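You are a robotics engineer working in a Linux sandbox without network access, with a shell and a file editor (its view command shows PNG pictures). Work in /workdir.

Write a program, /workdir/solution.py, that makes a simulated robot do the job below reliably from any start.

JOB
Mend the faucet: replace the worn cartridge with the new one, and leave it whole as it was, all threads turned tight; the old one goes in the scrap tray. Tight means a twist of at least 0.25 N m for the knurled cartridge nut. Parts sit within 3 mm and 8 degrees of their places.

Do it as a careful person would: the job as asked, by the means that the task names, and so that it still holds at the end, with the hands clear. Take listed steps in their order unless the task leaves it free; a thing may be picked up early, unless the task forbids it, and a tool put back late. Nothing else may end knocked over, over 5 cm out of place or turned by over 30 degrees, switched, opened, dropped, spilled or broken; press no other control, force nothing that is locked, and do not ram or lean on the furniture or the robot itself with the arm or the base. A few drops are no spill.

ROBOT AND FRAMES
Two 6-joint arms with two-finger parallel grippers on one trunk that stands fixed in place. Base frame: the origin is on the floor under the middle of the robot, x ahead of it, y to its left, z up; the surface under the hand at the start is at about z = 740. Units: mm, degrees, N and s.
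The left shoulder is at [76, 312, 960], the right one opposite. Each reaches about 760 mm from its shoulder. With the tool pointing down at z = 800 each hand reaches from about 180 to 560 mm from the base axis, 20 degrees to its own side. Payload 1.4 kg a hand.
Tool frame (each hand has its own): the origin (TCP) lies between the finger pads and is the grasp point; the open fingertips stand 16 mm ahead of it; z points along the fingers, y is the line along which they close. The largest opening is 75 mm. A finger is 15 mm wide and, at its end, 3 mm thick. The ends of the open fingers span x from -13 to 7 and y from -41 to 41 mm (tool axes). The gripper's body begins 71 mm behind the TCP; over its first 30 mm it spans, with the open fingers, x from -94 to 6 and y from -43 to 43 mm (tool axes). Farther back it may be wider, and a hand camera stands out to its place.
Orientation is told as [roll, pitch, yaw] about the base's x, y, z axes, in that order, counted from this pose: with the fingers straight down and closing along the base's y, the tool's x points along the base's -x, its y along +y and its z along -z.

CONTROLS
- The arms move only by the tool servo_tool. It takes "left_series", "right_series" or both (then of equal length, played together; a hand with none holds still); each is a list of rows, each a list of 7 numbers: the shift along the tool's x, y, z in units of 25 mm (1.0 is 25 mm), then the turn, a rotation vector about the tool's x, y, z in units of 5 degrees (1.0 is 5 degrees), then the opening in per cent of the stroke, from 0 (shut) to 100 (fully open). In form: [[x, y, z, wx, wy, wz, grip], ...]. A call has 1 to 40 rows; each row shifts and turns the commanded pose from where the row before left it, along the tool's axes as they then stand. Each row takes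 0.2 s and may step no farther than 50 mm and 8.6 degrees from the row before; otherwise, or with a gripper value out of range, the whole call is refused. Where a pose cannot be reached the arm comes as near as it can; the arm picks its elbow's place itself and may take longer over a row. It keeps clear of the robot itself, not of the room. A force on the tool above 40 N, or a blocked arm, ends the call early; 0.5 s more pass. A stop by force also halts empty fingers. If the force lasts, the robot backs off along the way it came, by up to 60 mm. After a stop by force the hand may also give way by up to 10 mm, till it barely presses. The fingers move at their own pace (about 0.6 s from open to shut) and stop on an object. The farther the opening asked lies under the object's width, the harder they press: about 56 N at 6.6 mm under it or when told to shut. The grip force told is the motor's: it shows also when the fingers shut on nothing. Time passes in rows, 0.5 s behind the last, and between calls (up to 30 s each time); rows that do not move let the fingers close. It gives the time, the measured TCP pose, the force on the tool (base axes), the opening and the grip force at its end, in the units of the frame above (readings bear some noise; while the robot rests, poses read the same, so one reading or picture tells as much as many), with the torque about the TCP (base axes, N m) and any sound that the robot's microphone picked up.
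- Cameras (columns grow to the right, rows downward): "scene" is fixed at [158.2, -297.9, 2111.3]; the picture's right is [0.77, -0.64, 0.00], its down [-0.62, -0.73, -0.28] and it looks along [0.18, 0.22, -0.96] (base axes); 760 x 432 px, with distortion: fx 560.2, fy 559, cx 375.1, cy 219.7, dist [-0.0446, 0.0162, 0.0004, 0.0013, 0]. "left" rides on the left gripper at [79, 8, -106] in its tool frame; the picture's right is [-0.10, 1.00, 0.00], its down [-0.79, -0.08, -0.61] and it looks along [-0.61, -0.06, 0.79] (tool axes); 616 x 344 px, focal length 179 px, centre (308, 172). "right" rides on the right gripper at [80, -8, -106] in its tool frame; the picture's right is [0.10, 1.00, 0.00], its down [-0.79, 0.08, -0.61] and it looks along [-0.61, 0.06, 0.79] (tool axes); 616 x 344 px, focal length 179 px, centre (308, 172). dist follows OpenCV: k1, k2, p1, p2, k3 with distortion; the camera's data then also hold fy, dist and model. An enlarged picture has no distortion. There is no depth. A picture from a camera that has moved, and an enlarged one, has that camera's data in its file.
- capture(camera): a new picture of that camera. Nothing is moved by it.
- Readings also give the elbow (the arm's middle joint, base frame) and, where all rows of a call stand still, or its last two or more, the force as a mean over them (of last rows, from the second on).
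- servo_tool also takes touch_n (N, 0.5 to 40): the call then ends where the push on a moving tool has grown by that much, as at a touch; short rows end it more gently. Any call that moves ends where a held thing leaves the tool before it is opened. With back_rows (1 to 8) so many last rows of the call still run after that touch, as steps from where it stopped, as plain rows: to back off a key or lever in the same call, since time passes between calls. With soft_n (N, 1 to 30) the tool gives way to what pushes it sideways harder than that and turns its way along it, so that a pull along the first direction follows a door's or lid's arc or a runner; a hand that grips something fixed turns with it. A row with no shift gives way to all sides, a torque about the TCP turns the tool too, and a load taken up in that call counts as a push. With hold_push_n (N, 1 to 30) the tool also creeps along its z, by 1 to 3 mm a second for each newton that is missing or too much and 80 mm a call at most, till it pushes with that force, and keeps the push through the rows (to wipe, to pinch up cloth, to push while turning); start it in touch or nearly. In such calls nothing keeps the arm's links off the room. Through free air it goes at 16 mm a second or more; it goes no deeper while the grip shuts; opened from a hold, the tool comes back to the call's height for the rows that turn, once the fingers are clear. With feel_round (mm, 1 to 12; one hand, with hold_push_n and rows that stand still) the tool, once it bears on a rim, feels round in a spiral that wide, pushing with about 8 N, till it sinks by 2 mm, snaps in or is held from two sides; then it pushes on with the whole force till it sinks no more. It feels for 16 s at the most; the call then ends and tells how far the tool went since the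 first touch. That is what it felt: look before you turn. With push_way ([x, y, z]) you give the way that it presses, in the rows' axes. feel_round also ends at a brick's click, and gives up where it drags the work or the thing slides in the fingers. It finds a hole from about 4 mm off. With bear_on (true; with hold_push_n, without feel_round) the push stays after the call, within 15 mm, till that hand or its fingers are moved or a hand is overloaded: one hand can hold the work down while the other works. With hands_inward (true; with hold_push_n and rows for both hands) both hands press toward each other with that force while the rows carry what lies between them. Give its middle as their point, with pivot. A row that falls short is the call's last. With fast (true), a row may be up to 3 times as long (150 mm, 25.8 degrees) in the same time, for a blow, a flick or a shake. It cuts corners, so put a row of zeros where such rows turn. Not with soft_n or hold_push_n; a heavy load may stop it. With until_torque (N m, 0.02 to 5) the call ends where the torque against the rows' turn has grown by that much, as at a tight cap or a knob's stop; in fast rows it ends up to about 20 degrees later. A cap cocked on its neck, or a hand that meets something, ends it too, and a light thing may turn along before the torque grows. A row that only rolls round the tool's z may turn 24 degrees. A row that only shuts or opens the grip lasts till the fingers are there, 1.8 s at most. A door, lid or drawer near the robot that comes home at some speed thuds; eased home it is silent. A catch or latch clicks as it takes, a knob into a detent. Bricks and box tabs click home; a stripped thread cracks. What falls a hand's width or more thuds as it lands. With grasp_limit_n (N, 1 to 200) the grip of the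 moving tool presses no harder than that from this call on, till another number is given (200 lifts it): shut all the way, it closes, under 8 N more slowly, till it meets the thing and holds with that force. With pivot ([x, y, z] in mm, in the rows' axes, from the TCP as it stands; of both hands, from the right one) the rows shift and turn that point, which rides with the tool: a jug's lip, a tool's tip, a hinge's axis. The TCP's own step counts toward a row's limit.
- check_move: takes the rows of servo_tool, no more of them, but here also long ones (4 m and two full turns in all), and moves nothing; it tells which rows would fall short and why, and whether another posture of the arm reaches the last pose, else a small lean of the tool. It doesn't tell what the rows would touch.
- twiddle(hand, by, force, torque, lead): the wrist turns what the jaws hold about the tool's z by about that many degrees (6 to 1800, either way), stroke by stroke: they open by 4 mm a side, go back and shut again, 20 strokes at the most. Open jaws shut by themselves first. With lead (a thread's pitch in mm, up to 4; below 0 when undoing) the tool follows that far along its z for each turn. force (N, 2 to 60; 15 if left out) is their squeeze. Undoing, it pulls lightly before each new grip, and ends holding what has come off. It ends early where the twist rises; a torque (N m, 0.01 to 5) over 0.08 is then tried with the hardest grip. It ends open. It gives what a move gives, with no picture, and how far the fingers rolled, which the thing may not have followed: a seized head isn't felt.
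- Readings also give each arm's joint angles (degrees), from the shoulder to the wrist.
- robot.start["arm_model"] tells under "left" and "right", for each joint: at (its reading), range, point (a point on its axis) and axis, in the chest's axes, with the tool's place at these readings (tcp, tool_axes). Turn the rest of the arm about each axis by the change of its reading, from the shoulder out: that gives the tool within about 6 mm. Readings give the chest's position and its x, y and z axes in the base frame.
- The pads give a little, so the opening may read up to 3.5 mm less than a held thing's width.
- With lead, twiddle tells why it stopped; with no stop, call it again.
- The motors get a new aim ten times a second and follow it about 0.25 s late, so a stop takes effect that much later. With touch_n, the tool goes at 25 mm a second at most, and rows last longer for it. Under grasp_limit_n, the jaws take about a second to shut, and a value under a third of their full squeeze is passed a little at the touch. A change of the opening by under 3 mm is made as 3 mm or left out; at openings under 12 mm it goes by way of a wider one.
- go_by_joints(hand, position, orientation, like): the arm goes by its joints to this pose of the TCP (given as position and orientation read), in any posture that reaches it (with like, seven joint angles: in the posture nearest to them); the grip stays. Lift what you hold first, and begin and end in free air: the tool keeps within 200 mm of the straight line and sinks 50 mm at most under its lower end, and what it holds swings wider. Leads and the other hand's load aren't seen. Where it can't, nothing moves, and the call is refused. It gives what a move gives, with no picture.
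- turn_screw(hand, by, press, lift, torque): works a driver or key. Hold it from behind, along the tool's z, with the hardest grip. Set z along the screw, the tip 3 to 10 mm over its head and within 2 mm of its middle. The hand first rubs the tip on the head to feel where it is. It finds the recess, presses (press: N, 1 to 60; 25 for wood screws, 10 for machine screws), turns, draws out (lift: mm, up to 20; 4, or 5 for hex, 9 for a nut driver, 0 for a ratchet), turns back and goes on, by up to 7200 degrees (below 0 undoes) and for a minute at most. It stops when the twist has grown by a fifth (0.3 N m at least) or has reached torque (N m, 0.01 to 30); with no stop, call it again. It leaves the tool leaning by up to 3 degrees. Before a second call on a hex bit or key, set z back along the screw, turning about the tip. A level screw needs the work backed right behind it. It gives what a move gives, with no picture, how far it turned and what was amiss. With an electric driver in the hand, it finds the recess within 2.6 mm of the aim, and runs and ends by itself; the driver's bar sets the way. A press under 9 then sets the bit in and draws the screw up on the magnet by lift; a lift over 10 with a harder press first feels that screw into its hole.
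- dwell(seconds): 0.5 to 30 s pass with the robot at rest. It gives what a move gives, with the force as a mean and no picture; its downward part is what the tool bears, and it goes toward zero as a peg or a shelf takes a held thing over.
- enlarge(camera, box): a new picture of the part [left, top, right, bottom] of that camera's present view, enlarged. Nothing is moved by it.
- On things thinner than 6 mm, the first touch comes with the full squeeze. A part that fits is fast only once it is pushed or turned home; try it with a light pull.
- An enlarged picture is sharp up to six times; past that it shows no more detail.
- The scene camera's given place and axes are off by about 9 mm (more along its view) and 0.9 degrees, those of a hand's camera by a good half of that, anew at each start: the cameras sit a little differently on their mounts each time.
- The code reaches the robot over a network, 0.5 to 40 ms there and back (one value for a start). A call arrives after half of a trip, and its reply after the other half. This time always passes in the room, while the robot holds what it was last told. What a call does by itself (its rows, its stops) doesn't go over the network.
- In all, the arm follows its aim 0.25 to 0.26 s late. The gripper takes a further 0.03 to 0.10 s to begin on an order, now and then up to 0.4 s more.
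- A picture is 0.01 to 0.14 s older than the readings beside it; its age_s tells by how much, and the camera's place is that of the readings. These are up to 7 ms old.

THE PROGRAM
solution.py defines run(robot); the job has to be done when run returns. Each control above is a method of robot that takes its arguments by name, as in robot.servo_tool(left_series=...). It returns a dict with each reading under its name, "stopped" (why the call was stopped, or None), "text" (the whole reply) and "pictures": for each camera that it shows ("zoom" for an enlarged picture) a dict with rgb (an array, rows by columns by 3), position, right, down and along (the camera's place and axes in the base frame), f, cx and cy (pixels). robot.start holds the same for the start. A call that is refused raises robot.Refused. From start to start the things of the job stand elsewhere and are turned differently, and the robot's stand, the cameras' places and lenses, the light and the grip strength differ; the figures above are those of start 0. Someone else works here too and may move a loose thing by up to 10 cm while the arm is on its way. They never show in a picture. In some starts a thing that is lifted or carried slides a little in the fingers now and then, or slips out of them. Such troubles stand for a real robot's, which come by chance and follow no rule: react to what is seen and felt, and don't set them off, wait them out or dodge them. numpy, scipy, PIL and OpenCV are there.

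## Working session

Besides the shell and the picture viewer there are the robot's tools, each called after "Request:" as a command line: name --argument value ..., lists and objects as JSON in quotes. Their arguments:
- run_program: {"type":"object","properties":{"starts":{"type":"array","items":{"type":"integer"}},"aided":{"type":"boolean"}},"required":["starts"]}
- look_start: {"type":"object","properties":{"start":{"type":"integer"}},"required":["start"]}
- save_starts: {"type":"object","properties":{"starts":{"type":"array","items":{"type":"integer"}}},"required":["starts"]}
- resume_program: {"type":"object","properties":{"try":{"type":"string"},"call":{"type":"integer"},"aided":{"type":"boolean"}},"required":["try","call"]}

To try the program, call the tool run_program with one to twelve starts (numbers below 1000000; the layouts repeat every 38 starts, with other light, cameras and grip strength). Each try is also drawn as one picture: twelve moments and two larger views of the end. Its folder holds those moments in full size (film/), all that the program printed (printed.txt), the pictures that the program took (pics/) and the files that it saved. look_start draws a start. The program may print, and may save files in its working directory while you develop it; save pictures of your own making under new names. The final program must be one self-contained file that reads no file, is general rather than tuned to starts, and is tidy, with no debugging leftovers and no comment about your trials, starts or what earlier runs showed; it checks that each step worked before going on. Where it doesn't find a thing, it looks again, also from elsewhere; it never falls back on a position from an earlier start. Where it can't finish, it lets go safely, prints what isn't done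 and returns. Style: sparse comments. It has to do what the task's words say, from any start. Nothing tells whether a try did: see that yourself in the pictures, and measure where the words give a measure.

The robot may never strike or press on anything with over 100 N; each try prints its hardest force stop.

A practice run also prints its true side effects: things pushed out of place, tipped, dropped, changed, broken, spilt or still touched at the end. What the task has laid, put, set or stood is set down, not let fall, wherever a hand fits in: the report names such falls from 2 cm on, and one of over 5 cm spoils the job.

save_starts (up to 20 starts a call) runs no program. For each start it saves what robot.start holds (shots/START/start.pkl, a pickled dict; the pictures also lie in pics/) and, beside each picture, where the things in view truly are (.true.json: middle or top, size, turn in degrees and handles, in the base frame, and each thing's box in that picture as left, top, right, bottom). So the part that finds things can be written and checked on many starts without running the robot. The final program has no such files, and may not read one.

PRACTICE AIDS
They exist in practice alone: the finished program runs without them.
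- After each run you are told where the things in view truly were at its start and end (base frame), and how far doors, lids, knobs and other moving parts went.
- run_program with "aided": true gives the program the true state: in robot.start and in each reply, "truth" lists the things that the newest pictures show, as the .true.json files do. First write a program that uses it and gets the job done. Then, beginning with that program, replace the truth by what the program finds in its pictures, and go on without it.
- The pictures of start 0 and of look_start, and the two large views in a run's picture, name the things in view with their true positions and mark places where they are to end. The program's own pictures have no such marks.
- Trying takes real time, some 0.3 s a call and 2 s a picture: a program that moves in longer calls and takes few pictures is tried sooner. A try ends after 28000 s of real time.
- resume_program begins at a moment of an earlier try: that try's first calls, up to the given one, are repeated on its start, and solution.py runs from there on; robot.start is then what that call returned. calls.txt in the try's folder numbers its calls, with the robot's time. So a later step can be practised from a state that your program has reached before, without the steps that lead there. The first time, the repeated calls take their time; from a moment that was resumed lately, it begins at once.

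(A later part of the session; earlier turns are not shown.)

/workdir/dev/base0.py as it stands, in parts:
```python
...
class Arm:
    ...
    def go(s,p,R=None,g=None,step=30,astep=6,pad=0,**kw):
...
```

```bash
cd /workdir; D=$(ls -d runs/* | tail -1); cat $D/printed.txt; ls $D/pics; head -5 $D/calls.txt
```

```text
 t 2.6 cmd [ 400.  250. 1000.] [0. 0. 0.] at [ 398.   252.7 1001.6] [ 0.1 -0.3  0.1] F [-6.7  1.  -4.2] T [-0.02 -0.04 -0.01] w 75.0 0.1 None
1.2406201362609863 dict_keys(['stopped', 'text', 'time_s', 'left_position', 'left_orientation', 'left_wrist_force', 'left_torque', 'left_grip_width', 'left_gripper_force', 'left_joint angles', 'left_elbow', 'right_position', 'right_orientation', 'right_wrist_force', 'right_torque', 'right_grip_width', 'right_gripper_force', 'right_joint angles', 'right_elbow', "left joints allow a turn about the tool's z of", 'chest position', 'chest axes', 'truth', 'pictures']) time_s: 2.6
left_position: [398.0, 252.7, 1001.6]
left_orientation: [0.1, -0.3, 0.1]
left_wrist_force: [-6.7, 1.0, -4.2]
left_torque: [-0.02, -0.04, -0.01]
left_grip_width: 75.0
left_gripper_force: 0.1
left_joint angles: [7.1, 25.9, 0.0, 67.7, 86.2, 90.1, 7.2]
left_elbow: [194.0, 282.9, 1197.1]
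right_position: [263.0, -70.0, 1016.6]
right_orientation: [0.7, 0.2, 0.2]
right_wrist_force: [1.0, -0.5, 0.7]
right_torque: [0.02, 0.0, 0.04]
right_grip_width: 75.0
right_gripper_force: 0.1
right_joint angles: [42.7, 14.8, 0.0, 79.5, 85.4, 89.4, 42.5]
right_elbow: [124.0, -240.9, 1215.0]
left joints allow a turn about the tool's z of: [130.0, -110.0]
chest position: [-0.0, 0.2, 960.2]
chest axes: [[1.0, -0.0001, 0.0], [0.0001, 1.0, 0.0], [0.0, 0.0, 1.0]] []
 t 3.3 cmd [ 400.  250. 1000.] [0. 0. 0.] at [ 398.1  252.1 1002. ] [ 0.1 -0.3  0.1] F [-4.1  1.5 -1.8] T [ 0.   -0.04 -0.03] w 75.0 0.1 None
 t 4.0 cmd [ 400.  250. 1000.] [0. 0. 0.] at [ 398.2  252.1 1002. ] [ 0.1 -0.3  0.1] F [-3.9  2.2 -2.2] T [-0.02 -0.05 -0.02] w 75.0 0.1 None
 t 4.8 cmd [ 400.  250. 1000.] [0. 0. 0.] at [ 398.2  252.1 1002. ] [ 0.1 -0.4  0.1] F [-5.2  2.2 -2.1] T [-0.01 -0.01 -0.03] w 75.0 0.1 None
 t 5.6 cmd [ 401.  250. 1000.] [0. 0. 0.] at [ 399.9  252.2 1001.1] [ 0.  -0.2  0.2] F [ 0.6 -0.2  0.1] T [0.04 0.   0.01] w 75.0 0.1 None
 t 6.3 cmd [ 402.  250. 1000.] [0. 0. 0.] at [ 399.8  251.8 1000.9] [ 0.1 -0.2  0.1] F [-3.3  1.1 -2.8] T [-0.03 -0.02 -0.02] w 75.0 0.0 None
 t 7.1 cmd [ 403.  250. 1000.] [0. 0. 0.] at [ 401.5  251.4 1001.1] [ 0.  -0.3  0.1] F [-7.2  1.5 -3.2] T [ 0.01 -0.03  0.02] w 75.0 0.0 None
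 t 7.8 cmd [ 404.  250. 1000.] [0. 0. 0.] at [ 402.3  251.3 1000.9] [ 0.  -0.3  0.1] F [-6.9  0.8 -4.6] T [-0.04 -0.03 -0.04] w 75.0 0.0 None
 t 8.6 cmd [ 405.  250. 1000.] [0. 0. 0.] at [ 403.3  251.3 1000.8] [ 0.  -0.4  0.1] F [-6.   1.4 -2.7] T [ 0.02 -0.05 -0.02] w 75.0 0.1 None
 t 9.3 cmd [ 406.  250. 1000.] [0. 0. 0.] at [ 404.1  251.2 1000.8] [ 0.  -0.4  0.1] F [-6.8  0.  -2.9] T [-0.02 -0.01 -0.02] w 75.0 0.1 None
 t 10.0 cmd [ 405.  250. 1000.] [0. 0. 0.] at [ 404.   251.3 1001. ] [ 0.  -0.4  0.1] F [-3.2  0.2 -2.1] T [ 0.   -0.03  0.  ] w 75.0 0.1 None
 t 10.8 cmd [ 404.  250. 1000.] [0. 0. 0.] at [ 404.2  251.2 1001.1] [ 0.  -0.4  0.1] F [-0.2  2.   0.5] T [-0.01  0.01  0.  ] w 75.0 0.0 None
 t 11.5 cmd [ 403.  250. 1000.] [0. 0. 0.] at [ 404.   251.1 1000.9] [ 0.  -0.4  0.1] F [ 3.4 -0.5  1. ] T [-0.02 -0.03 -0.03] w 75.0 0.0 None
 t 12.2 cmd [ 402.  250. 1000.] [0. 0. 0.] at [402.5 251.5 999. ] [0.1 0.1 0.1] F [ 5.2 -0.6  2.6] T [ 0.03  0.01 -0.02] w 75.0 0.1 None
 t 13.0 cmd [ 401.  250. 1000.] [0. 0. 0.] at [400.9 251.5 997.8] [0.1 0.5 0.1] F [ 3.8 -0.3  2.5] T [0.02 0.05 0.  ] w 75.0 0.1 None
 t 13.7 cmd [ 400.  250. 1000.] [0. 0. 0.] at [400.7 251.4 997.9] [0.1 0.5 0.1] F [ 3.7 -0.2  1.7] T [ 0.02 -0.01  0.  ] w 75.0 0.1 None
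 t 14.4 cmd [ 399.  250. 1000.] [0. 0. 0.] at [399.8 251.3 997.4] [0.2 0.5 0.1] F [ 3.9 -1.1  1.5] T [0.01 0.03 0.  ] w 75.0 0.0 None
 t 15.2 cmd [ 398.  250. 1000.] [0. 0. 0.] at [397.7 251.4 998.1] [0.2 0.6 0.1] F [4.4 1.  1.7] T [ 0.01  0.06 -0.02] w 75.0 0.1 None
 t 15.9 cmd [ 398.  251. 1000.] [0. 0. 0.] at [397.3 251.9 997.6] [0.2 0.7 0.1] F [ 3.  -0.1  0.8] T [0.   0.01 0.  ] w 75.0 0.0 None
 t 16.6 cmd [ 398.  252. 1000.] [0. 0. 0.] at [397.6 251.8 997.5] [0.2 0.7 0.1] F [ 2.8 -0.4  1.3] T [ 0.   -0.01 -0.01] w 75.0 0.2 None
 t 17.4 cmd [ 398.  253. 1000.] [0. 0. 0.] at [397.5 252.8 997.5] [0.2 0.7 0.2] F [ 3.7 -1.3  1. ] T [ 0.01 -0.01  0.04] w 75.0 0.0 None
 t 18.1 cmd [ 398.  254. 1000.] [0. 0. 0.] at [397.5 253.2 997.5] [0.2 0.7 0.3] F [ 4.3 -0.8  1.9] T [0.   0.01 0.07] w 75.0 0.1 None
 t 18.9 cmd [ 398.  255. 1000.] [0. 0. 0.] at [397.7 253.5 997.4] [0.2 0.7 0.2] F [ 3.5 -1.   1.2] T [-0.03  0.06  0.05] w 75.0 0.0 None
 t 19.6 cmd [ 398.  256. 1000.] [0. 0. 0.] at [397.3 254.1 997.7] [0.2 0.6 0.1] F [ 3.1 -1.2  1.4] T [-0.01  0.    0.04] w 75.0 0.1 None
 t 20.3 cmd [ 398.  255. 1000.] [0. 0. 0.] at [397.4 254.  997.2] [0.2 0.6 0.1] F [ 3.6 -1.3  1.2] T [0.   0.   0.02] w 75.0 0.0 None
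 t 21.1 cmd [ 398.  254. 1000.] [0. 0. 0.] at [397.2 253.6 997.2] [0.2 0.7 0.1] F [ 2.1 -1.3  0.2] T [0.01 0.02 0.01] w 75.0 0.1 None
 t 21.8 cmd [ 398.  253. 1000.] [0. 0. 0.] at [397.2 253.2 997.2] [0.2 0.7 0. ] F [ 0.2 -0.3  0.1] T [ 0.02  0.01 -0.03] w 75.0 0.0 None
 t 22.5 cmd [ 398.  252. 1000.] [0. 0. 0.] at [397.2 252.4 997.3] [ 0.2  0.7 -0.1] F [ 0.1 -0.2 -0.2] T [ 0.02  0.02 -0.01] w 75.0 0.0 None
 t 23.3 cmd [ 398.  251. 1000.] [0. 0. 0.] at [397.2 252.2 997.4] [ 0.2  0.6 -0. ] F [1.9 0.2 1.6] T [ 0.02 -0.01  0.01] w 75.0 0.1 None
 t 24.0 cmd [ 398.  250. 1000.] [0. 0. 0.] at [396.9 251.5 997.4] [0.2 0.7 0. ] F [-0.2 -0.2 -0.4] T [0.01 0.02 0.03] w 75.0 0.1 None
 t 24.7 cmd [ 398.  249. 1000.] [0. 0. 0.] at [397.  250.5 997.4] [ 0.2  0.6 -0. ] F [ 1.  -0.7  0.1] T [-0.01  0.01  0.  ] w 75.0 0.0 None
 t 25.5 cmd [ 398.  248. 1000.] [0. 0. 0.] at [397.2 249.5 997.1] [ 0.2  0.5 -0. ] F [2.3 0.9 0.5] T [ 0.    0.03 -0.06] w 75.0 0.0 None
 t 26.2 cmd [ 398.  248. 1001.] [0. 0. 0.] at [397.  249.6 997.2] [ 0.2  0.6 -0. ] F [1.8 1.2 0.5] T [-0.03  0.03  0.01] w 75.0 0.0 None
 t 26.9 cmd [ 398.  248. 1002.] [0. 0. 0.] at [396.8 249.3 997.3] [ 0.2  0.6 -0. ] F [ 1.7  0.7 -0.2] T [ 0.    0.04 -0.05] w 75.0 0.0 None
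 t 27.7 cmd [ 398.  248. 1003.] [0. 0. 0.] at [397.1 249.2 999.2] [ 0.2  0.5 -0. ] F [-4.2  1.8 -4. ] T [ 0.01 -0.07 -0.04] w 75.0 0.0 None
 t 28.4 cmd [ 398.  248. 1004.] [0. 0. 0.] at [397.3 249.2 999.3] [0.1 0.4 0. ] F [-0.4  0.2 -0.8] T [ 0.01 -0.06  0.  ] w 75.0 0.1 None
 t 29.1 cmd [ 398.  248. 1005.] [0. 0. 0.] at [ 397.4  249.  1002.7] [0.1 0.3 0. ] F [-2.8  1.4 -3.1] T [-0.03 -0.01 -0.02] w 75.0 0.0 None
 t 29.9 cmd [ 398.  248. 1006.] [0. 0. 0.] at [ 398.3  249.1 1004.1] [ 0.1 -0.1  0.1] F [-1.9  0.1 -1.5] T [-0.02 -0.04 -0.03] w 75.0 0.0 None
 t 30.6 cmd [ 398.  248. 1005.] [0. 0. 0.] at [ 398.7  248.8 1004.1] [ 0.1 -0.2  0.1] F [1.4 0.1 0.3] T [ 0.   -0.04 -0.05] w 75.0 0.0 None
 t 31.3 cmd [ 398.  248. 1004.] [0. 0. 0.] at [ 399.1  249.3 1003.7] [ 0.1 -0.2  0.1] F [ 1.3 -1.   1.5] T [-0.01  0.03  0.01] w 75.0 0.2 None
 t 32.1 cmd [ 398.  248. 1003.] [0. 0. 0.] at [ 399.1  248.8 1003.9] [ 0.1 -0.2  0.1] F [1.4 0.  1.5] T [ 0.01  0.01 -0.06] w 75.0 0.0 None
 t 32.8 cmd [ 398.  248. 1002.] [0. 0. 0.] at [ 399.   248.9 1003.3] [ 0.1 -0.2  0.1] F [2.2 0.3 1.2] T [0.01 0.   0.01] w 75.0 0.1 None
 t 33.6 cmd [ 398.  248. 1001.] [0. 0. 0.] at [ 398.4  248.9 1001.8] [0.1 0.  0.1] F [ 3.1 -0.7  2.5] T [-0.01  0.01  0.  ] w 75.0 0.2 None
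 t 34.3 cmd [ 398.  248. 1000.] [0. 0. 0.] at [ 398.6  249.4 1001.2] [0.1 0.  0.1] F [ 5.8 -0.6  2.2] T [ 0.    0.06 -0.02] w 75.0 0.0 None
 t 35.0 cmd [398. 248. 999.] [0. 0. 0.] at [397.7 249.1 998.9] [0.1 0.3 0.1] F [ 2.6 -0.8  1.1] T [0.01 0.04 0.  ] w 75.0 0.0 None
 t 35.8 cmd [398. 248. 998.] [0. 0. 0.] at [397.1 248.9 997.5] [0.1 0.5 0.1] F [ 3.5 -0.7  1.4] T [-0.05  0.11 -0.02] w 75.0 0.1 None
 t 36.9 cmd [500. 130. 950.] [0. 0. 0.] at [439.6 204.2 978.9] [-0.4 -1.5  0. ] F [-6.7  1.9 -2.5] T [-0.01 -0.09 -0.05] w 75.0 0.0 None
taken dict_keys(['stopped', 'text', 'taken', 'truth', 'pictures'])
3.42 times; it has an f, cx and cy of its own dict_keys(['stopped', 'text', '3.42 times; it has an f, cx and cy of its own', 'truth', 'pictures']) {'position': array([ 356.8,  212.6, 1083.2]), 'right': array([ 0.1,  1. , -0. ]), 'down': array([ 0.77, -0.07,  0.63]), 'along': array([ 0.63, -0.06, -0.77]), 'f': 612.8, 'cx': 301.2, 'cy': 350.0, 'age_s': 0.016}
 t 38.3 cmd [450. 130. 850.] [0. 0. 0.] at [388.6 204.4 875.9] [0.1 0.4 0.1] F [ 6.4 -0.2 -0.4] T [ 0.    0.05 -0.02] w 75.0 0.0 None
23.073224782943726
000_left.json
000_left.png
000_right.json
000_right.png
000_scene.json
000_scene.png
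055_left.json
055_left.png
056_zoom.json
056_zoom.png
058_left.json
058_left.png
059_zoom.json
059_zoom.png
1 2.6 s servo_tool
2 3.3 s servo_tool
3 4.0 s servo_tool
4 4.8 s servo_tool
5 5.6 s servo_tool
```

View /workdir/runs/003_start0/pics/058_left.png

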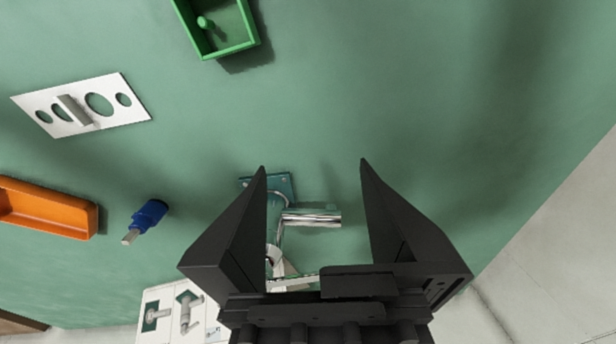

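```bash
cd /workdir; cat > dev/kin.py <<'E'
import numpy as np, pickle
from scipy.spatial.transform import Rotation as Rot
np.set_printoptions(precision=2, suppress=True, linewidth=200)
DOWN=np.diag([-1.,1.,-1.])
def ori(rpy): return Rot.from_euler('xyz',rpy,degrees=True).as_matrix()@DOWN
class Kin:
    def __init__(s,start,side):
        m=start['arm_model'][side]; k=[0,1,3,4,5,6]
        s.at=np.array(m['at'])[k]; s.rng=np.array(m['range'])[k]
        s.pt=np.array(m['point'])[k]+start['chest position']; s.ax=np.array(m['axis'])[k]
        s.ax/=np.linalg.norm(s.ax,axis=1)[:,None]
        s.tcp=np.array(m['tcp'])+start['chest position']; s.T=Rot.from_matrix(np.array(m['tool_axes']).T).as_matrix()
    def fk(s,q):
        R=np.eye(3); t=np.zeros(3); P=[];A=[]
        for i in range(6):
            P.append(R@s.pt[i]+t); A.append(R@s.ax[i])
            Q=Rot.from_rotvec(s.ax[i]*np.radians(q[i]-s.at[i])).as_matrix()
            t=R@(s.pt[i]-Q@s.pt[i])+t; R=R@Q
        return R@s.tcp+t,R@s.T,np.array(P),np.array(A)
    def ik(s,p,R,q0=None):
        q=np.array([0,30,70,80,90,0.]) if q0 is None else np.array(q0,float)
        for _ in range(40):
            pp,RR,P,A=s.fk(q)
            e=np.r_[p-pp,200*Rot.from_matrix(R@RR.T).as_rotvec()]
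            if np.abs(e).max()<0.05: return q
            J=np.vstack([np.cross(A,pp-P).T,200*A.T])
            dq=np.degrees(np.linalg.solve(J.T@J+25*np.eye(6),J.T@e))
            q=q+dq*min(1,25/np.abs(dq).max())
        return None
    def margin(s,q): return -99 if q is None else min((q-s.rng[:,0]).min(),(s.rng[:,1]-q).min())
if __name__=='__main__':
    st=pickle.load(open('shots/0/start.pkl','rb'))
    K=Kin(st,'left')
    print(K.fk([7.1, 25.9, 67.7, 86.2, 90.1, 7.2])[:2])
    print(K.fk([0,0,90,90,90,0]))
    for xy in ([525,130],[525,330],[475,180],[425,230],[425,330]):
        for yaw in (-90,-60,-30,0,30,60,90):
            print(xy,yaw,[ (z,round(float(K.margin(K.ik(np.array([*xy,z]),ori([0,0,yaw]))),),1)) for z in (760,800,830,860,890,920,950)], K.ik(np.array([*xy,860]),ori([0,0,yaw])))
E
python3 dev/kin.py
```

```text
(array([ 397.54,  252.91, 1001.73]), array([[-1., -0.,  0.],
       [-0.,  1.,  0.],
       [-0.,  0., -1.]]))
(array([ 281.03,  300.21, 1043.91]), array([[-1.,  0., -0.],
       [ 0.,  1.,  0.],
       [ 0.,  0., -1.]]), array([[  60.  ,  300.2 ,  919.3 ],
       [  80.01,  300.22,  960.2 ],
       [  80.02,  300.18, 1224.17],
       [ 325.  ,  300.19, 1284.15],
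       [ 364.56,  300.24, 1210.23],
       [ 325.07,  300.21, 1174.85]]), array([[ 0.,  0., -1.],
       [-0.,  1.,  0.],
       [-0.,  1.,  0.],
       [-0.,  1., -0.],
       [ 1.,  0., -0.],
       [ 0., -0.,  1.]]))
[525, 130] -90 [(760, 24.6), (800, 18.0), (830, 11.9), (860, 3.9), (890, -99.0), (920, -99.0), (950, -99.0)] [ 24.74  66.48  29.37  84.14  89.99 -65.26]
[525, 130] -60 [(760, 15.5), (800, 5.1), (830, -99.0), (860, -99.0), (890, -99.0), (920, -99.0), (950, -99.0)] None
[525, 130] -30 [(760, -99.0), (800, -99.0), (830, -99.0), (860, -99.0), (890, -99.0), (920, -99.0), (950, -99.0)] None
[525, 130] 0 [(760, -99.0), (800, -99.0), (830, -99.0), (860, -99.0), (890, -99.0), (920, -99.0), (950, -99.0)] None
[525, 130] 30 [(760, 18.9), (800, 11.3), (830, -0.1), (860, -99.0), (890, -99.0), (920, -99.0), (950, -99.0)] None
[525, 130] 60 [(760, 27.2), (800, 20.8), (830, 15.1), (860, 8.2), (890, -1.5), (920, -99.0), (950, -99.0)] [15.17 61.85 38.38 79.76 90.   75.18]
[525, 130] 90 [(760, 12.8), (800, 12.8), (830, 12.8), (860, 12.8), (890, 9.6), (920, 1.5), (950, -12.4)] [ 15.18  52.8   55.41  71.79  90.   105.18]
[525, 330] -90 [(760, 29.8), (800, 29.8), (830, 25.9), (860, 20.2), (890, 14.0), (920, 7.0), (950, -1.3)] [  1.76  47.84  64.39  67.77  89.99 -88.24]
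[525, 330] -60 [(760, 32.2), (800, 26.0), (830, 20.7), (860, 14.7), (890, 7.8), (920, -1.0), (950, -99.0)] [  0.98  54.58  52.11  73.3   89.99 -59.02]
[525, 330] -30 [(760, 27.6), (800, 21.2), (830, 15.6), (860, 8.9), (890, -0.3), (920, -99.0), (950, -99.0)] [ -0.88  61.15  39.73  79.12  89.99 -30.88]
[525, 330] 0 [(760, 25.3), (800, 18.8), (830, 12.9), (860, 5.3), (890, -99.0), (920, -99.0), (950, -99.0)] [-3.35 64.95 32.37 82.67 89.99 -3.35]
[525, 330] 30 [(760, 26.8), (800, 20.3), (830, 14.6), (860, 7.6), (890, -2.9), (920, -99.0), (950, -99.0)] [-5.88 62.49 37.15 80.36 90.   24.12]
[525, 330] 60 [(760, 31.0), (800, 24.7), (830, 19.4), (860, 13.3), (890, 6.0), (920, -4.0), (950, -99.0)] [-7.94 56.26 49.   74.74 90.   52.06]
[525, 330] 90 [(760, 36.2), (800, 29.9), (830, 24.7), (860, 19.0), (890, 12.7), (920, 5.4), (950, -3.6)] [-9.02 49.43 61.54 69.03 90.   80.98]
[475, 180] -90 [(760, 41.3), (800, 34.8), (830, 29.6), (860, 24.0), (890, 17.9), (920, 11.4), (950, 4.1)] [ 21.59  42.91  73.05  64.04  89.99 -68.41]
[475, 180] -60 [(760, 37.5), (800, 31.2), (830, 26.0), (860, 20.3), (890, 14.1), (920, 7.2), (950, -1.2)] [ 19.92  47.71  64.61  67.67  89.99 -40.08]
[475, 180] -30 [(760, 35.2), (800, 29.0), (830, 23.7), (860, 18.0), (890, 11.6), (920, 4.1), (950, -5.7)] [ 17.43  50.64  59.34  70.01  89.99 -12.57]
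[475, 180] 0 [(760, 35.3), (800, 29.1), (830, 23.8), (860, 18.1), (890, 11.7), (920, 4.3), (950, -5.5)] [14.67 50.52 59.57 69.91 89.99 14.68]
[475, 180] 30 [(760, 37.7), (800, 31.4), (830, 26.2), (860, 20.6), (890, 14.4), (920, 7.5), (950, -0.8)] [12.23 47.4  65.17 67.43 90.   42.23]
[475, 180] 60 [(760, 41.6), (800, 35.1), (830, 29.9), (860, 24.3), (890, 18.3), (920, 11.7), (950, 4.5)] [10.64 42.49 73.77 63.74 90.   70.64]
[475, 180] 90 [(760, 17.6), (800, 17.6), (830, 17.6), (860, 17.6), (890, 17.6), (920, 15.6), (950, 8.9)] [ 10.4   37.19  82.74  60.07  90.   100.4 ]
[425, 230] -90 [(760, 45.4), (800, 44.6), (830, 38.9), (860, 33.0), (890, 26.9), (920, 20.5), (950, 14.0)] [ 17.38  28.81  96.15  55.03  89.99 -72.62]
[425, 230] -60 [(760, 48.9), (800, 42.0), (830, 36.5), (860, 30.7), (890, 24.6), (920, 18.4), (950, 11.7)] [ 15.64  32.85  89.82  57.33  89.99 -44.36]
[425, 230] -30 [(760, 47.0), (800, 40.3), (830, 34.8), (860, 29.1), (890, 23.1), (920, 16.8), (950, 10.1)] [ 12.89  35.35  85.77  58.88  89.99 -17.11]
[425, 230] 0 [(760, 46.8), (800, 40.0), (830, 34.6), (860, 28.9), (890, 22.9), (920, 16.6), (950, 9.9)] [ 9.74 35.67 85.25 59.08 89.99  9.74]
[425, 230] 30 [(760, 48.3), (800, 41.4), (830, 35.9), (860, 30.1), (890, 24.1), (920, 17.8), (950, 11.2)] [ 6.82 33.72 88.41 57.86 90.   36.82]
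[425, 230] 60 [(760, 51.0), (800, 43.8), (830, 38.2), (860, 32.3), (890, 26.2), (920, 19.9), (950, 13.4)] [ 4.74 30.02 94.28 55.69 90.   64.74]
[425, 230] 90 [(760, 23.9), (800, 23.9), (830, 23.9), (860, 23.9), (890, 23.9), (920, 22.1), (950, 15.5)] [  4.1   25.47 101.21  53.31  90.    94.1 ]
[425, 330] -90 [(760, 30.2), (800, 30.2), (830, 30.2), (860, 30.2), (890, 28.5), (920, 22.1), (950, 15.6)] [  2.23  25.35 101.4   53.25  89.99 -87.76]
[425, 330] -60 [(760, 51.2), (800, 44.0), (830, 38.3), (860, 32.4), (890, 26.4), (920, 20.1), (950, 13.5)] [  1.23  29.77  94.67  55.55  89.99 -58.76]
[425, 330] -30 [(760, 48.7), (800, 41.8), (830, 36.3), (860, 30.5), (890, 24.5), (920, 18.2), (950, 11.6)] [ -1.11  33.13  89.36  57.5   89.99 -31.1 ]
[425, 330] 0 [(760, 47.6), (800, 40.8), (830, 35.3), (860, 29.6), (890, 23.6), (920, 17.3), (950, 10.6)] [-4.17 34.61 86.98 58.41 89.99 -4.17]
[425, 330] 30 [(760, 48.2), (800, 41.3), (830, 35.8), (860, 30.1), (890, 24.1), (920, 17.8), (950, 11.1)] [-7.32 33.82 88.26 57.92 90.   22.68]
[425, 330] 60 [(760, 50.3), (800, 43.2), (830, 37.6), (860, 31.8), (890, 25.7), (920, 19.4), (950, 12.8)] [-9.95 30.97 92.8  56.23 89.99 50.05]
[425, 330] 90 [(760, 39.4), (800, 39.4), (830, 39.4), (860, 34.0), (890, 27.9), (920, 21.5), (950, 15.0)] [-11.43  26.77  99.27  53.96  90.    78.57]
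```

```bash
cd /workdir; cat >> dev/base0.py <<'E'
def proj(pic,P):
    v=np.asarray(P,float)-pic['position']
    z=v@np.array(pic['along'])
    return np.stack([pic['cx']+pic['f']*(v@np.array(pic['right']))/z, pic['cy']+pic['f']*(v@np.array(pic['down']))/z],-1)
CAM={'left':(np.array([79,8,-106.]),np.array([[-0.10,1,0],[-0.79,-0.08,-0.61],[-0.61,-0.06,0.79]])),'right':(np.array([80,-8,-106.]),np.array([[0.10,1,0],[-0.79,0.08,-0.61],[-0.61,0.06,0.79]]))}
def zoom(A,P,k=3):
    c,M=CAM[A.side]
    v=M@(A.R.T@(np.array(P)-A.p)-c)
    u=np.array([308,172])+179.1*v[:2]/v[2]
    h=np.array([308,172])/k
    u=np.clip(u,h,np.array([616,344])-h)
    d=A.r.enlarge(camera=A.side,box=[float(x) for x in (*(u-h),*(u+h))])
    return d
def tr(d,*names):
    for t in d.get('truth',[]):
        if 'centre' in t and (not names or any(n in t['name'] for n in names)): print('   TRUE',t['name'],t['centre'],t['size'],'yaw',t['yaw'],'tilt',t['tilt'],t['foot_top_z'])
def find(d,name):
    return [t for t in d['truth'] if t['name']==name and 'centre' in t][0]
E
cat dev/base0.py > solution.py; cat >> solution.py <<'E'
def run(robot):
    L=Arm(robot,'left')
    F=np.array(find(robot.start,'faucet dome')['centre']); F[2]=0
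    L.go([330,230,960],ori([0,0,0]))
    for yaw in (0,-60,60,95):
        R=ori([0,0,yaw])
        L.go(F+[0,0,925],R)
        robot.capture(camera='left')
        zoom(L,F+[0,0,830],3)
    L.go(F+[-40,0,925],ori([0,0,0]))
    zoom(L,F+[0,0,830],2)
    L.go(F+[-40,0,925],ori([0,25,0]))
    zoom(L,F+[0,0,830],2)
    L.go(F+[-60,0,900],ori([0,-30,0]))
    zoom(L,F+[0,0,830],2)
E
```

```text
(no output)
```

Request:
run_program --starts '[5]' --aided true

```text
start 5: the program ran to its end; ended at 19 s after 19 calls; force stops 0; side effects: none; picture: runs/004_start5/film.png
truly, at the start (base frame, mm): new cartridge middle [315.0, 111.0, 778.0], turned 149.0 degrees; heat limit ring middle [425.0, 230.0, 848.0], turned -180.0 degrees; faucet lever middle [425.0, 266.0, 872.0], turned -180.0 degrees; faucet dome middle [425.0, 230.0, 842.0], turned -180.0 degrees; scrap tray top [453.0, -28.0, 744.0], turned -166.0 degrees; bleach cup middle [180.0, 240.0, 756.0], turned -82.0 degrees; scrap tray middle [453.0, -28.0, 751.0], turned -166.0 degrees; cup cover middle [240.0, 40.0, 749.0], turned -86.0 degrees
truly, at the end (base frame, mm): new cartridge middle [315.0, 111.0, 778.0], turned 149.0 degrees; heat limit ring middle [425.0, 230.0, 848.0], turned -180.0 degrees; faucet lever middle [425.0, 266.0, 872.0], turned -180.0 degrees; faucet dome middle [425.0, 230.0, 842.0], turned -180.0 degrees; worn cartridge middle [425.0, 231.0, 840.0], turned -180.0 degrees; scrap tray top [453.0, -28.0, 744.0], turned -166.0 degrees; bleach cup middle [180.0, 240.0, 756.0], turned -82.0 degrees; cup cover middle [240.0, 40.0, 749.0], turned -86.0 degrees; scrap tray middle [453.0, -28.0, 751.0], turned -166.0 degrees; leaflet middle [796.0, 102.0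, 873.0], turned -74.0 degrees
 t 1.2 cmd [330. 230. 960.] [0. 0. 0.] at [326.4 233.5 961.3] [ 0.3  0.4 -0.1] F [-2.4  1.8 -0.5] T [-0.01  0.05 -0.05] w 75.1 0.1 None
 t 2.5 cmd [425. 230. 925.] [0. 0. 0.] at [423.2 228.1 927.6] [ 0.2 -0.4  0. ] F [-6.3  0.8 -1.7] T [ 0.01 -0.06  0.05] w 75.1 0.2 None
 t 5.1 cmd [425. 230. 925.] [  0.   0. -60.] at [425.9 231.5 922.3] [ -0.2   0.4 -59.3] F [ 4.2 -1.1  0.9] T [0.01 0.06 0.05] w 75.1 0.0 None
 t 9.7 cmd [425. 230. 925.] [ 0.  0. 60.] at [425.4 228.7 922.6] [ 0.3  0.3 59.4] F [ 3.  -0.1  0.4] T [-0.01  0.   -0.06] w 75.1 0.1 None
 t 11.5 cmd [425. 230. 925.] [ 0.  0. 95.] at [425.3 228.6 922.2] [ 0.3  0.  94. ] F [ 3.4 -0.3  1. ] T [ 0.03  0.01 -0.03] w 75.1 0.0 None
 t 15.3 cmd [385. 230. 925.] [0. 0. 0.] at [386.7 230.3 925. ] [-0.2 -0.2  0.7] F [3.7 0.7 0.9] T [0.01 0.01 0.04] w 75.1 0.0 None
 t 16.6 cmd [385. 230. 925.] [ 0. 25.  0.] at [383.4 229.6 926.4] [ 0.1 15.7 -0.1] F [-4.6  0.3 -1.1] T [ 0.04 -0.05  0.01] w 75.1 0.1 None
 t 19.2 cmd [365. 230. 900.] [  0. -30.   0.] at [368.9 230.1 896.9] [ -0.2 -37.7  -0.2] F [ 3.8 -0.6  0.7] T [-0.01  0.11 -0.09] w 75.1 0.0 None
```

```bash
cd /workdir; cat > dev/mont.py <<'E'
import sys,glob,os
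from PIL import Image, ImageDraw
def mont(files,out,cols=2,scale=1):
    ims=[Image.open(f).convert('RGB') for f in files]
    w=int(max(i.width for i in ims)*scale);h=int(max(i.height for i in ims)*scale)
    W=Image.new('RGB',(w*cols,h*((len(ims)+cols-1)//cols)))
    for k,(im,f) in enumerate(zip(ims,files)):
        if scale!=1: im=im.resize((int(im.width*scale),int(im.height*scale)),Image.LANCZOS)
        ImageDraw.Draw(im).text((3,3),os.path.basename(f),fill=(255,255,0))
        W.paste(im,((k%cols)*w,(k//cols)*h))
    W.save(out)
if __name__=='__main__':
    D=sys.argv[1]
    if D=='last': D=sorted(glob.glob('/workdir/runs/*'))[-1]
    else: D=glob.glob(f'/workdir/runs/{D}*')[0]
    pat=sys.argv[2] if len(sys.argv)>2 else 'zoom'
    fs=sorted(glob.glob(D+f'/pics/*{pat}*.png'),key=lambda f:int(os.path.basename(f).split('_')[0]))
    if len(sys.argv)>3: fs=eval('fs['+sys.argv[3]+']')
    cols=int(sys.argv[4]) if len(sys.argv)>4 else 2
    print(len(fs)); mont(fs,'/tmp/m.png',cols,float(sys.argv[5]) if len(sys.argv)>5 else 1)
E
python3 dev/mont.py last zoom
```

```text
7
```

View /tmp/m.png

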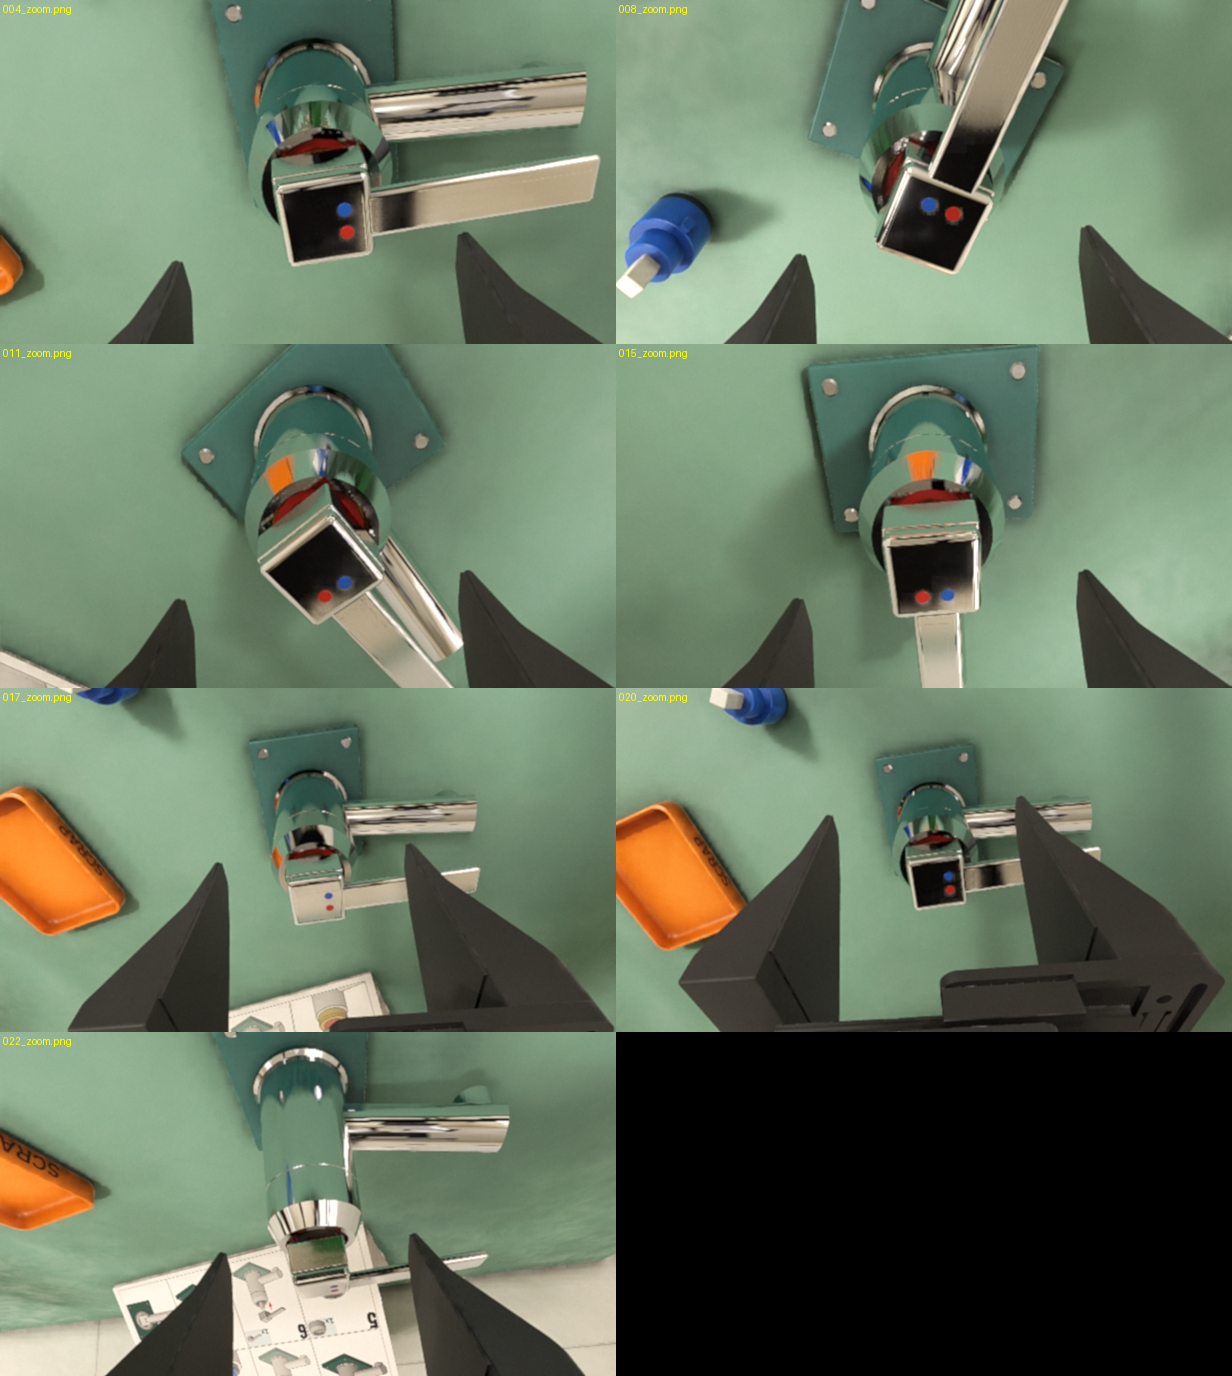

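```bash
cd /workdir; python3 - <<'E'
import re
k=open('dev/kin.py').read()
k=k[k.index('class Kin'):k.index("if __name__")]
open('dev/base0.py','a').write(k)
E
cat dev/base0.py > solution.py; cat >> solution.py <<'E'
def run(robot):
    L=Arm(robot,'left'); K=Kin(robot.start,'left')
    F=np.array(find(robot.start,'faucet dome')['centre']); F[2]=0
    L.go([330,F[1],960],ori([0,0,0]))
    rng=np.random.default_rng(1)
    log=[]
    n=0
    while n<30:
        yaw=rng.uniform(-70,90); R=ori([0,0,yaw])@Rot.from_euler('xy',[rng.uniform(-10,10),rng.uniform(-15,15)],degrees=True).as_matrix()
        p=F+[rng.uniform(-40,40),rng.uniform(-40,40),rng.uniform(925,950)]
        if K.margin(K.ik(p,R))<4: continue
        n+=1
        L.go(p,R)
        d=zoom(L,F+[0,0,790],2.5)
        log.append((L.last,d['pictures']['zoom']))
    pickle.dump((robot.start,log),open('cal.pkl','wb'))
E
```

```text
(no output)
```

Request:
run_program --starts '[5,6]' --aided true

```text
start 5: the program ran to its end; ended at 91 s after 61 calls; force stops 0; side effects: none; picture: runs/005_start5/film.png
truly, at the start (base frame, mm): new cartridge middle [315.0, 111.0, 778.0], turned 149.0 degrees; heat limit ring middle [425.0, 230.0, 848.0], turned -180.0 degrees; faucet lever middle [425.0, 266.0, 872.0], turned -180.0 degrees; faucet dome middle [425.0, 230.0, 842.0], turned -180.0 degrees; scrap tray top [453.0, -28.0, 744.0], turned -166.0 degrees; bleach cup middle [180.0, 240.0, 756.0], turned -82.0 degrees; scrap tray middle [453.0, -28.0, 751.0], turned -166.0 degrees; cup cover middle [240.0, 40.0, 749.0], turned -86.0 degrees
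truly, at the end (base frame, mm): new cartridge middle [315.0, 111.0, 778.0], turned 149.0 degrees; heat limit ring middle [425.0, 230.0, 848.0], turned -180.0 degrees; faucet lever middle [425.0, 266.0, 872.0], turned -180.0 degrees; knurled cartridge nut middle [425.0, 230.0, 835.0], turned -180.0 degrees; faucet dome middle [425.0, 230.0, 842.0], turned -180.0 degrees; scrap tray top [453.0, -28.0, 744.0], turned -166.0 degrees; scrap tray middle [453.0, -28.0, 751.0], turned -166.0 degrees; bleach cup middle [180.0, 240.0, 756.0], turned -82.0 degrees; cup cover middle [240.0, 40.0, 749.0], turned -86.0 degrees; leaflet middle [796.0, 102.0, 873.0], turned -74.0 degrees
.7 -1.6] T [-0.05 -0.01 -0.06] w 75.1 0.0 None
 t 42.5 cmd [418.67 243.2  936.4 ] [ 7.43 -3.71 41.66] at [416.2 240.5 938.9] [ 7.  -3.7 41.7] F [-3.5  1.2 -1.9] T [-0.03 -0.03  0.09] w 75.1 0.1 None
 t 44.1 cmd [414.2  225.87 934.19] [-6.79  6.79 23.84] at [413.  225.8 938.5] [-6.6  5.9 24. ] F [-0.6  0.2  0. ] T [0.07 0.01 0.03] w 75.1 0.0 None
 t 47.6 cmd [410.13 215.04 939.42] [  5.94  -6.49 -52.44] at [409.6 215.4 937.4] [  5.3  -6.4 -52.1] F [ 5.  -2.5  0.9] T [-0.05  0.07  0.05] w 75.1 0.0 None
 t 53.0 cmd [445.74 237.76 947.94] [-5.49  8.73 85.47] at [445.5 237.8 945.6] [-5.1  8.5 84.6] F [-0.5  0.6 -0.8] T [ 0.01 -0.03 -0.06] w 75.1 0.1 None
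 t 55.4 cmd [424.08 207.03 928.32] [ -0.01 -12.69  40.34] at [424.3 207.6 927.9] [ -0.2 -12.   40.7] F [-0.7  1.1 -0.3] T [-0.08  0.01  0.04] w 75.1 0.0 None
 t 57.2 cmd [446.5  232.05 928.73] [-5.7  -6.15 10.97] at [444.5 231.7 930.3] [-5.3 -7.  10.9] F [-6.5  0.8 -1.6] T [ 0.04 -0.02  0.05] w 75.1 0.1 None
 t 60.7 cmd [452.76 199.96 943.34] [ 1.97 -6.14 84.39] at [451.2 200.9 946.1] [ 1.5 -5.7 84.3] F [0.1 0.3 0.5] T [-0.04  0.04 -0.06] w 75.1 0.1 None
 t 65.5 cmd [452.3  221.21 949.37] [  2.15  -8.04 -39.95] at [452.6 223.1 947.3] [  2.2  -7.5 -39.7] F [ 5.8 -0.1  2.1] T [0.01 0.03 0.02] w 75.1 0.0 None
 t 68.5 cmd [409.72 221.64 948.52] [-3.87  0.65 30.04] at [411.1 220.9 946.1] [-3.6  0.6 29.1] F [ 3.2 -1.1  0.4] T [ 0.01 -0.03 -0.04] w 75.1 0.1 None
 t 70.5 cmd [424.49 267.73 932.14] [ -0.08 -14.5   -8.96] at [423.6 265.9 930.6] [ -0.4 -13.8  -8.9] F [ 2.9 -0.7  1. ] T [0.   0.08 0.01] w 75.1 0.3 None
 t 73.0 cmd [457.4  191.35 932.59] [ 1.14 -8.72 49.71] at [455.  191.9 934.5] [ 0.3 -8.6 49.4] F [-1.5  0.8  0.1] T [-0.04 -0.01 -0.04] w 75.1 0.0 None
 t 75.2 cmd [433.45 254.48 940.76] [ 4.76 10.47 89.84] at [433.9 255.1 937.5] [ 4.7 10.3 88.7] F [0.7 0.5 0. ] T [ 0.05 -0.04 -0.05] w 75.1 0.0 None
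 t 79.4 cmd [420.75 219.75 936.93] [ -5.22 -14.21 -11.97] at [420.7 222.3 935.6] [ -4.9 -13.8 -11.5] F [3.8 0.3 0.9] T [-0.02  0.01  0.04] w 75.1 0.0 None
 t 81.4 cmd [416.02 253.33 940.13] [  5.55   1.86 -49.58] at [412.9 255.  941.7] [  5.3   0.9 -49.3] F [-2.7  0.4 -1.8] T [-0.06 -0.06  0.02] w 75.1 0.0 None
 t 85.9 cmd [408.01 252.62 931.28] [-4.65  3.05 67.8 ] at [406.6 252.7 930.2] [-4.3  3.2 67.1] F [5.2 0.1 0.9] T [ 0.06  0.03 -0.03] w 75.1 0.1 None
 t 91.1 cmd [430.65 202.68 948.8 ] [  6.26   5.24 -64.58] at [429.5 202.8 946.4] [  5.5   4.9 -64.1] F [ 4.7 -1.7  1.1] T [-0.04  0.04  0.07] w 75.1 0.2 None

start 6: the program ran to its end; ended at 91 s after 61 calls; force stops 0; side effects: none; picture: runs/005_start6/film.png
truly, at the start (base frame, mm): new cartridge middle [540.0, -92.0, 778.0], turned -47.0 degrees; heat limit ring middle [425.0, 230.0, 848.0], turned -180.0 degrees; faucet lever middle [425.0, 266.0, 872.0], turned -180.0 degrees; faucet dome middle [425.0, 230.0, 842.0], turned -180.0 degrees; scrap tray top [478.0, 67.0, 744.0], turned 72.0 degrees; bleach cup middle [180.0, 240.0, 756.0], turned -82.0 degrees; cup cover middle [240.0, 40.0, 749.0], turned -86.0 degrees; scrap tray middle [478.0, 67.0, 751.0], turned 72.0 degrees
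truly, at the end (base frame, mm): new cartridge middle [540.0, -92.0, 778.0], turned -47.0 degrees; heat limit ring middle [425.0, 230.0, 848.0], turned -180.0 degrees; faucet lever middle [425.0, 266.0, 872.0], turned -180.0 degrees; knurled cartridge nut middle [425.0, 230.0, 835.0], turned -180.0 degrees; faucet dome middle [425.0, 230.0, 842.0], turned -180.0 degrees; scrap tray top [478.0, 67.0, 744.0], turned 72.0 degrees; scrap tray middle [478.0, 67.0, 751.0], turned 72.0 degrees; bleach cup middle [180.0, 240.0, 756.0], turned -82.0 degrees; cup cover middle [240.0, 40.0, 749.0], turned -86.0 degrees; leaflet middle [745.0, 100.0, 873.0], turned -92.0 degrees
-2.4] T [-0.06 -0.08 -0.01] w 75.0 0.1 None
 t 42.9 cmd [418.67 243.2  936.4 ] [ 7.43 -3.71 41.66] at [416.  241.2 938.1] [ 7.1 -3.9 41.7] F [-6.   0.8 -1.9] T [-0.04 -0.03  0.04] w 75.0 0.1 None
 t 44.4 cmd [414.2  225.87 934.19] [-6.79  6.79 23.84] at [413.4 226.  939.5] [-6.8  5.8 24. ] F [-0.1  0.1  1.3] T [0.03 0.02 0.04] w 75.0 0.0 None
 t 47.8 cmd [410.13 215.04 939.42] [  5.94  -6.49 -52.44] at [410.1 215.3 936.8] [  5.3  -6.  -51.8] F [ 5.5 -0.7  2. ] T [0.04 0.07 0.03] w 75.0 0.1 None
 t 53.2 cmd [445.74 237.76 947.94] [-5.49  8.73 85.47] at [445.3 237.5 945.2] [-4.9  8.3 84.7] F [4.1 0.  1.7] T [-0.01  0.05 -0.04] w 75.0 0.1 None
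 t 55.5 cmd [424.08 207.03 928.32] [ -0.01 -12.69  40.34] at [423.4 207.5 926.9] [ -0.  -11.9  40.6] F [ 4.  -0.2  0.6] T [-0.06  0.06  0.05] w 75.0 0.1 None
 t 57.3 cmd [446.5  232.05 928.73] [-5.7  -6.15 10.97] at [445.2 231.2 930.2] [-5.6 -6.7 10.8] F [-6.8  0.4 -2. ] T [ 0.04 -0.05  0.02] w 75.0 0.0 None
 t 60.5 cmd [452.76 199.96 943.34] [ 1.97 -6.14 84.39] at [451.4 201.1 946. ] [ 1.5 -5.8 84.3] F [-3.5  0.9 -1.8] T [-0.03 -0.06 -0.05] w 75.0 0.0 None
 t 65.3 cmd [452.3  221.21 949.37] [  2.15  -8.04 -39.95] at [451.3 223.9 946.3] [  1.9  -7.5 -39.6] F [ 0.4  0.4 -0.5] T [ 0.05 -0.02  0.02] w 75.0 0.1 None
 t 68.3 cmd [409.72 221.64 948.52] [-3.87  0.65 30.04] at [410.1 221.  945.3] [-3.5  0.8 29.2] F [ 0.6 -0.9 -0.6] T [ 0.02 -0.04 -0.07] w 75.0 0.1 None
 t 70.2 cmd [424.49 267.73 932.14] [ -0.08 -14.5   -8.96] at [423.5 266.  929.9] [ -0.2 -13.9  -8.9] F [ 3.9 -0.6  1.3] T [0.   0.05 0.07] w 75.0 0.1 None
 t 73.0 cmd [457.4  191.35 932.59] [ 1.14 -8.72 49.71] at [456.1 192.1 934.9] [ 0.4 -8.7 49.5] F [-6.4  3.  -2.2] T [-0.05 -0.07  0.01] w 75.0 0.0 None
 t 75.2 cmd [433.45 254.48 940.76] [ 4.76 10.47 89.84] at [433.7 255.4 936.9] [ 4.8 10.5 89.2] F [4.1 0.8 0.3] T [ 0.05  0.   -0.03] w 75.0 0.1 None
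 t 79.3 cmd [420.75 219.75 936.93] [ -5.22 -14.21 -11.97] at [420.  222.1 934.7] [ -5.2 -13.6 -11.6] F [ 4.5 -1.1  0.2] T [0.03 0.01 0.08] w 75.0 0.1 None
 t 81.3 cmd [416.02 253.33 940.13] [  5.55   1.86 -49.58] at [415.4 254.1 941.3] [  5.8   0.7 -49.2] F [-4.3  1.3 -2.3] T [-0.06 -0.05  0.06] w 75.0 0.0 None
 t 85.9 cmd [408.01 252.62 931.28] [-4.65  3.05 67.8 ] at [406.1 252.2 929. ] [-4.1  3.3 67.1] F [ 4.2 -0.2  0.3] T [ 0.02  0.02 -0.06] w 75.0 0.2 None
 t 91.0 cmd [430.65 202.68 948.8 ] [  6.26   5.24 -64.58] at [428.8 203.2 946.8] [  5.7   5.2 -64.3] F [ 4.5 -2.9  1.6] T [-0.06  0.04  0.04] w 75.0 0.0 None
```

```bash
cd /workdir; ls runs runs/005*; python3 dev/mont.py last zoom 0:6
```

```text
runs:
002_start0
003_start0
004_start5
005_start5
005_start6

runs/005_start5:
cal.pkl
calls.txt
film
film.png
pics
printed.txt
solution.py

runs/005_start6:
cal.pkl
calls.txt
film
film.png
pics
printed.txt
solution.py
6
```

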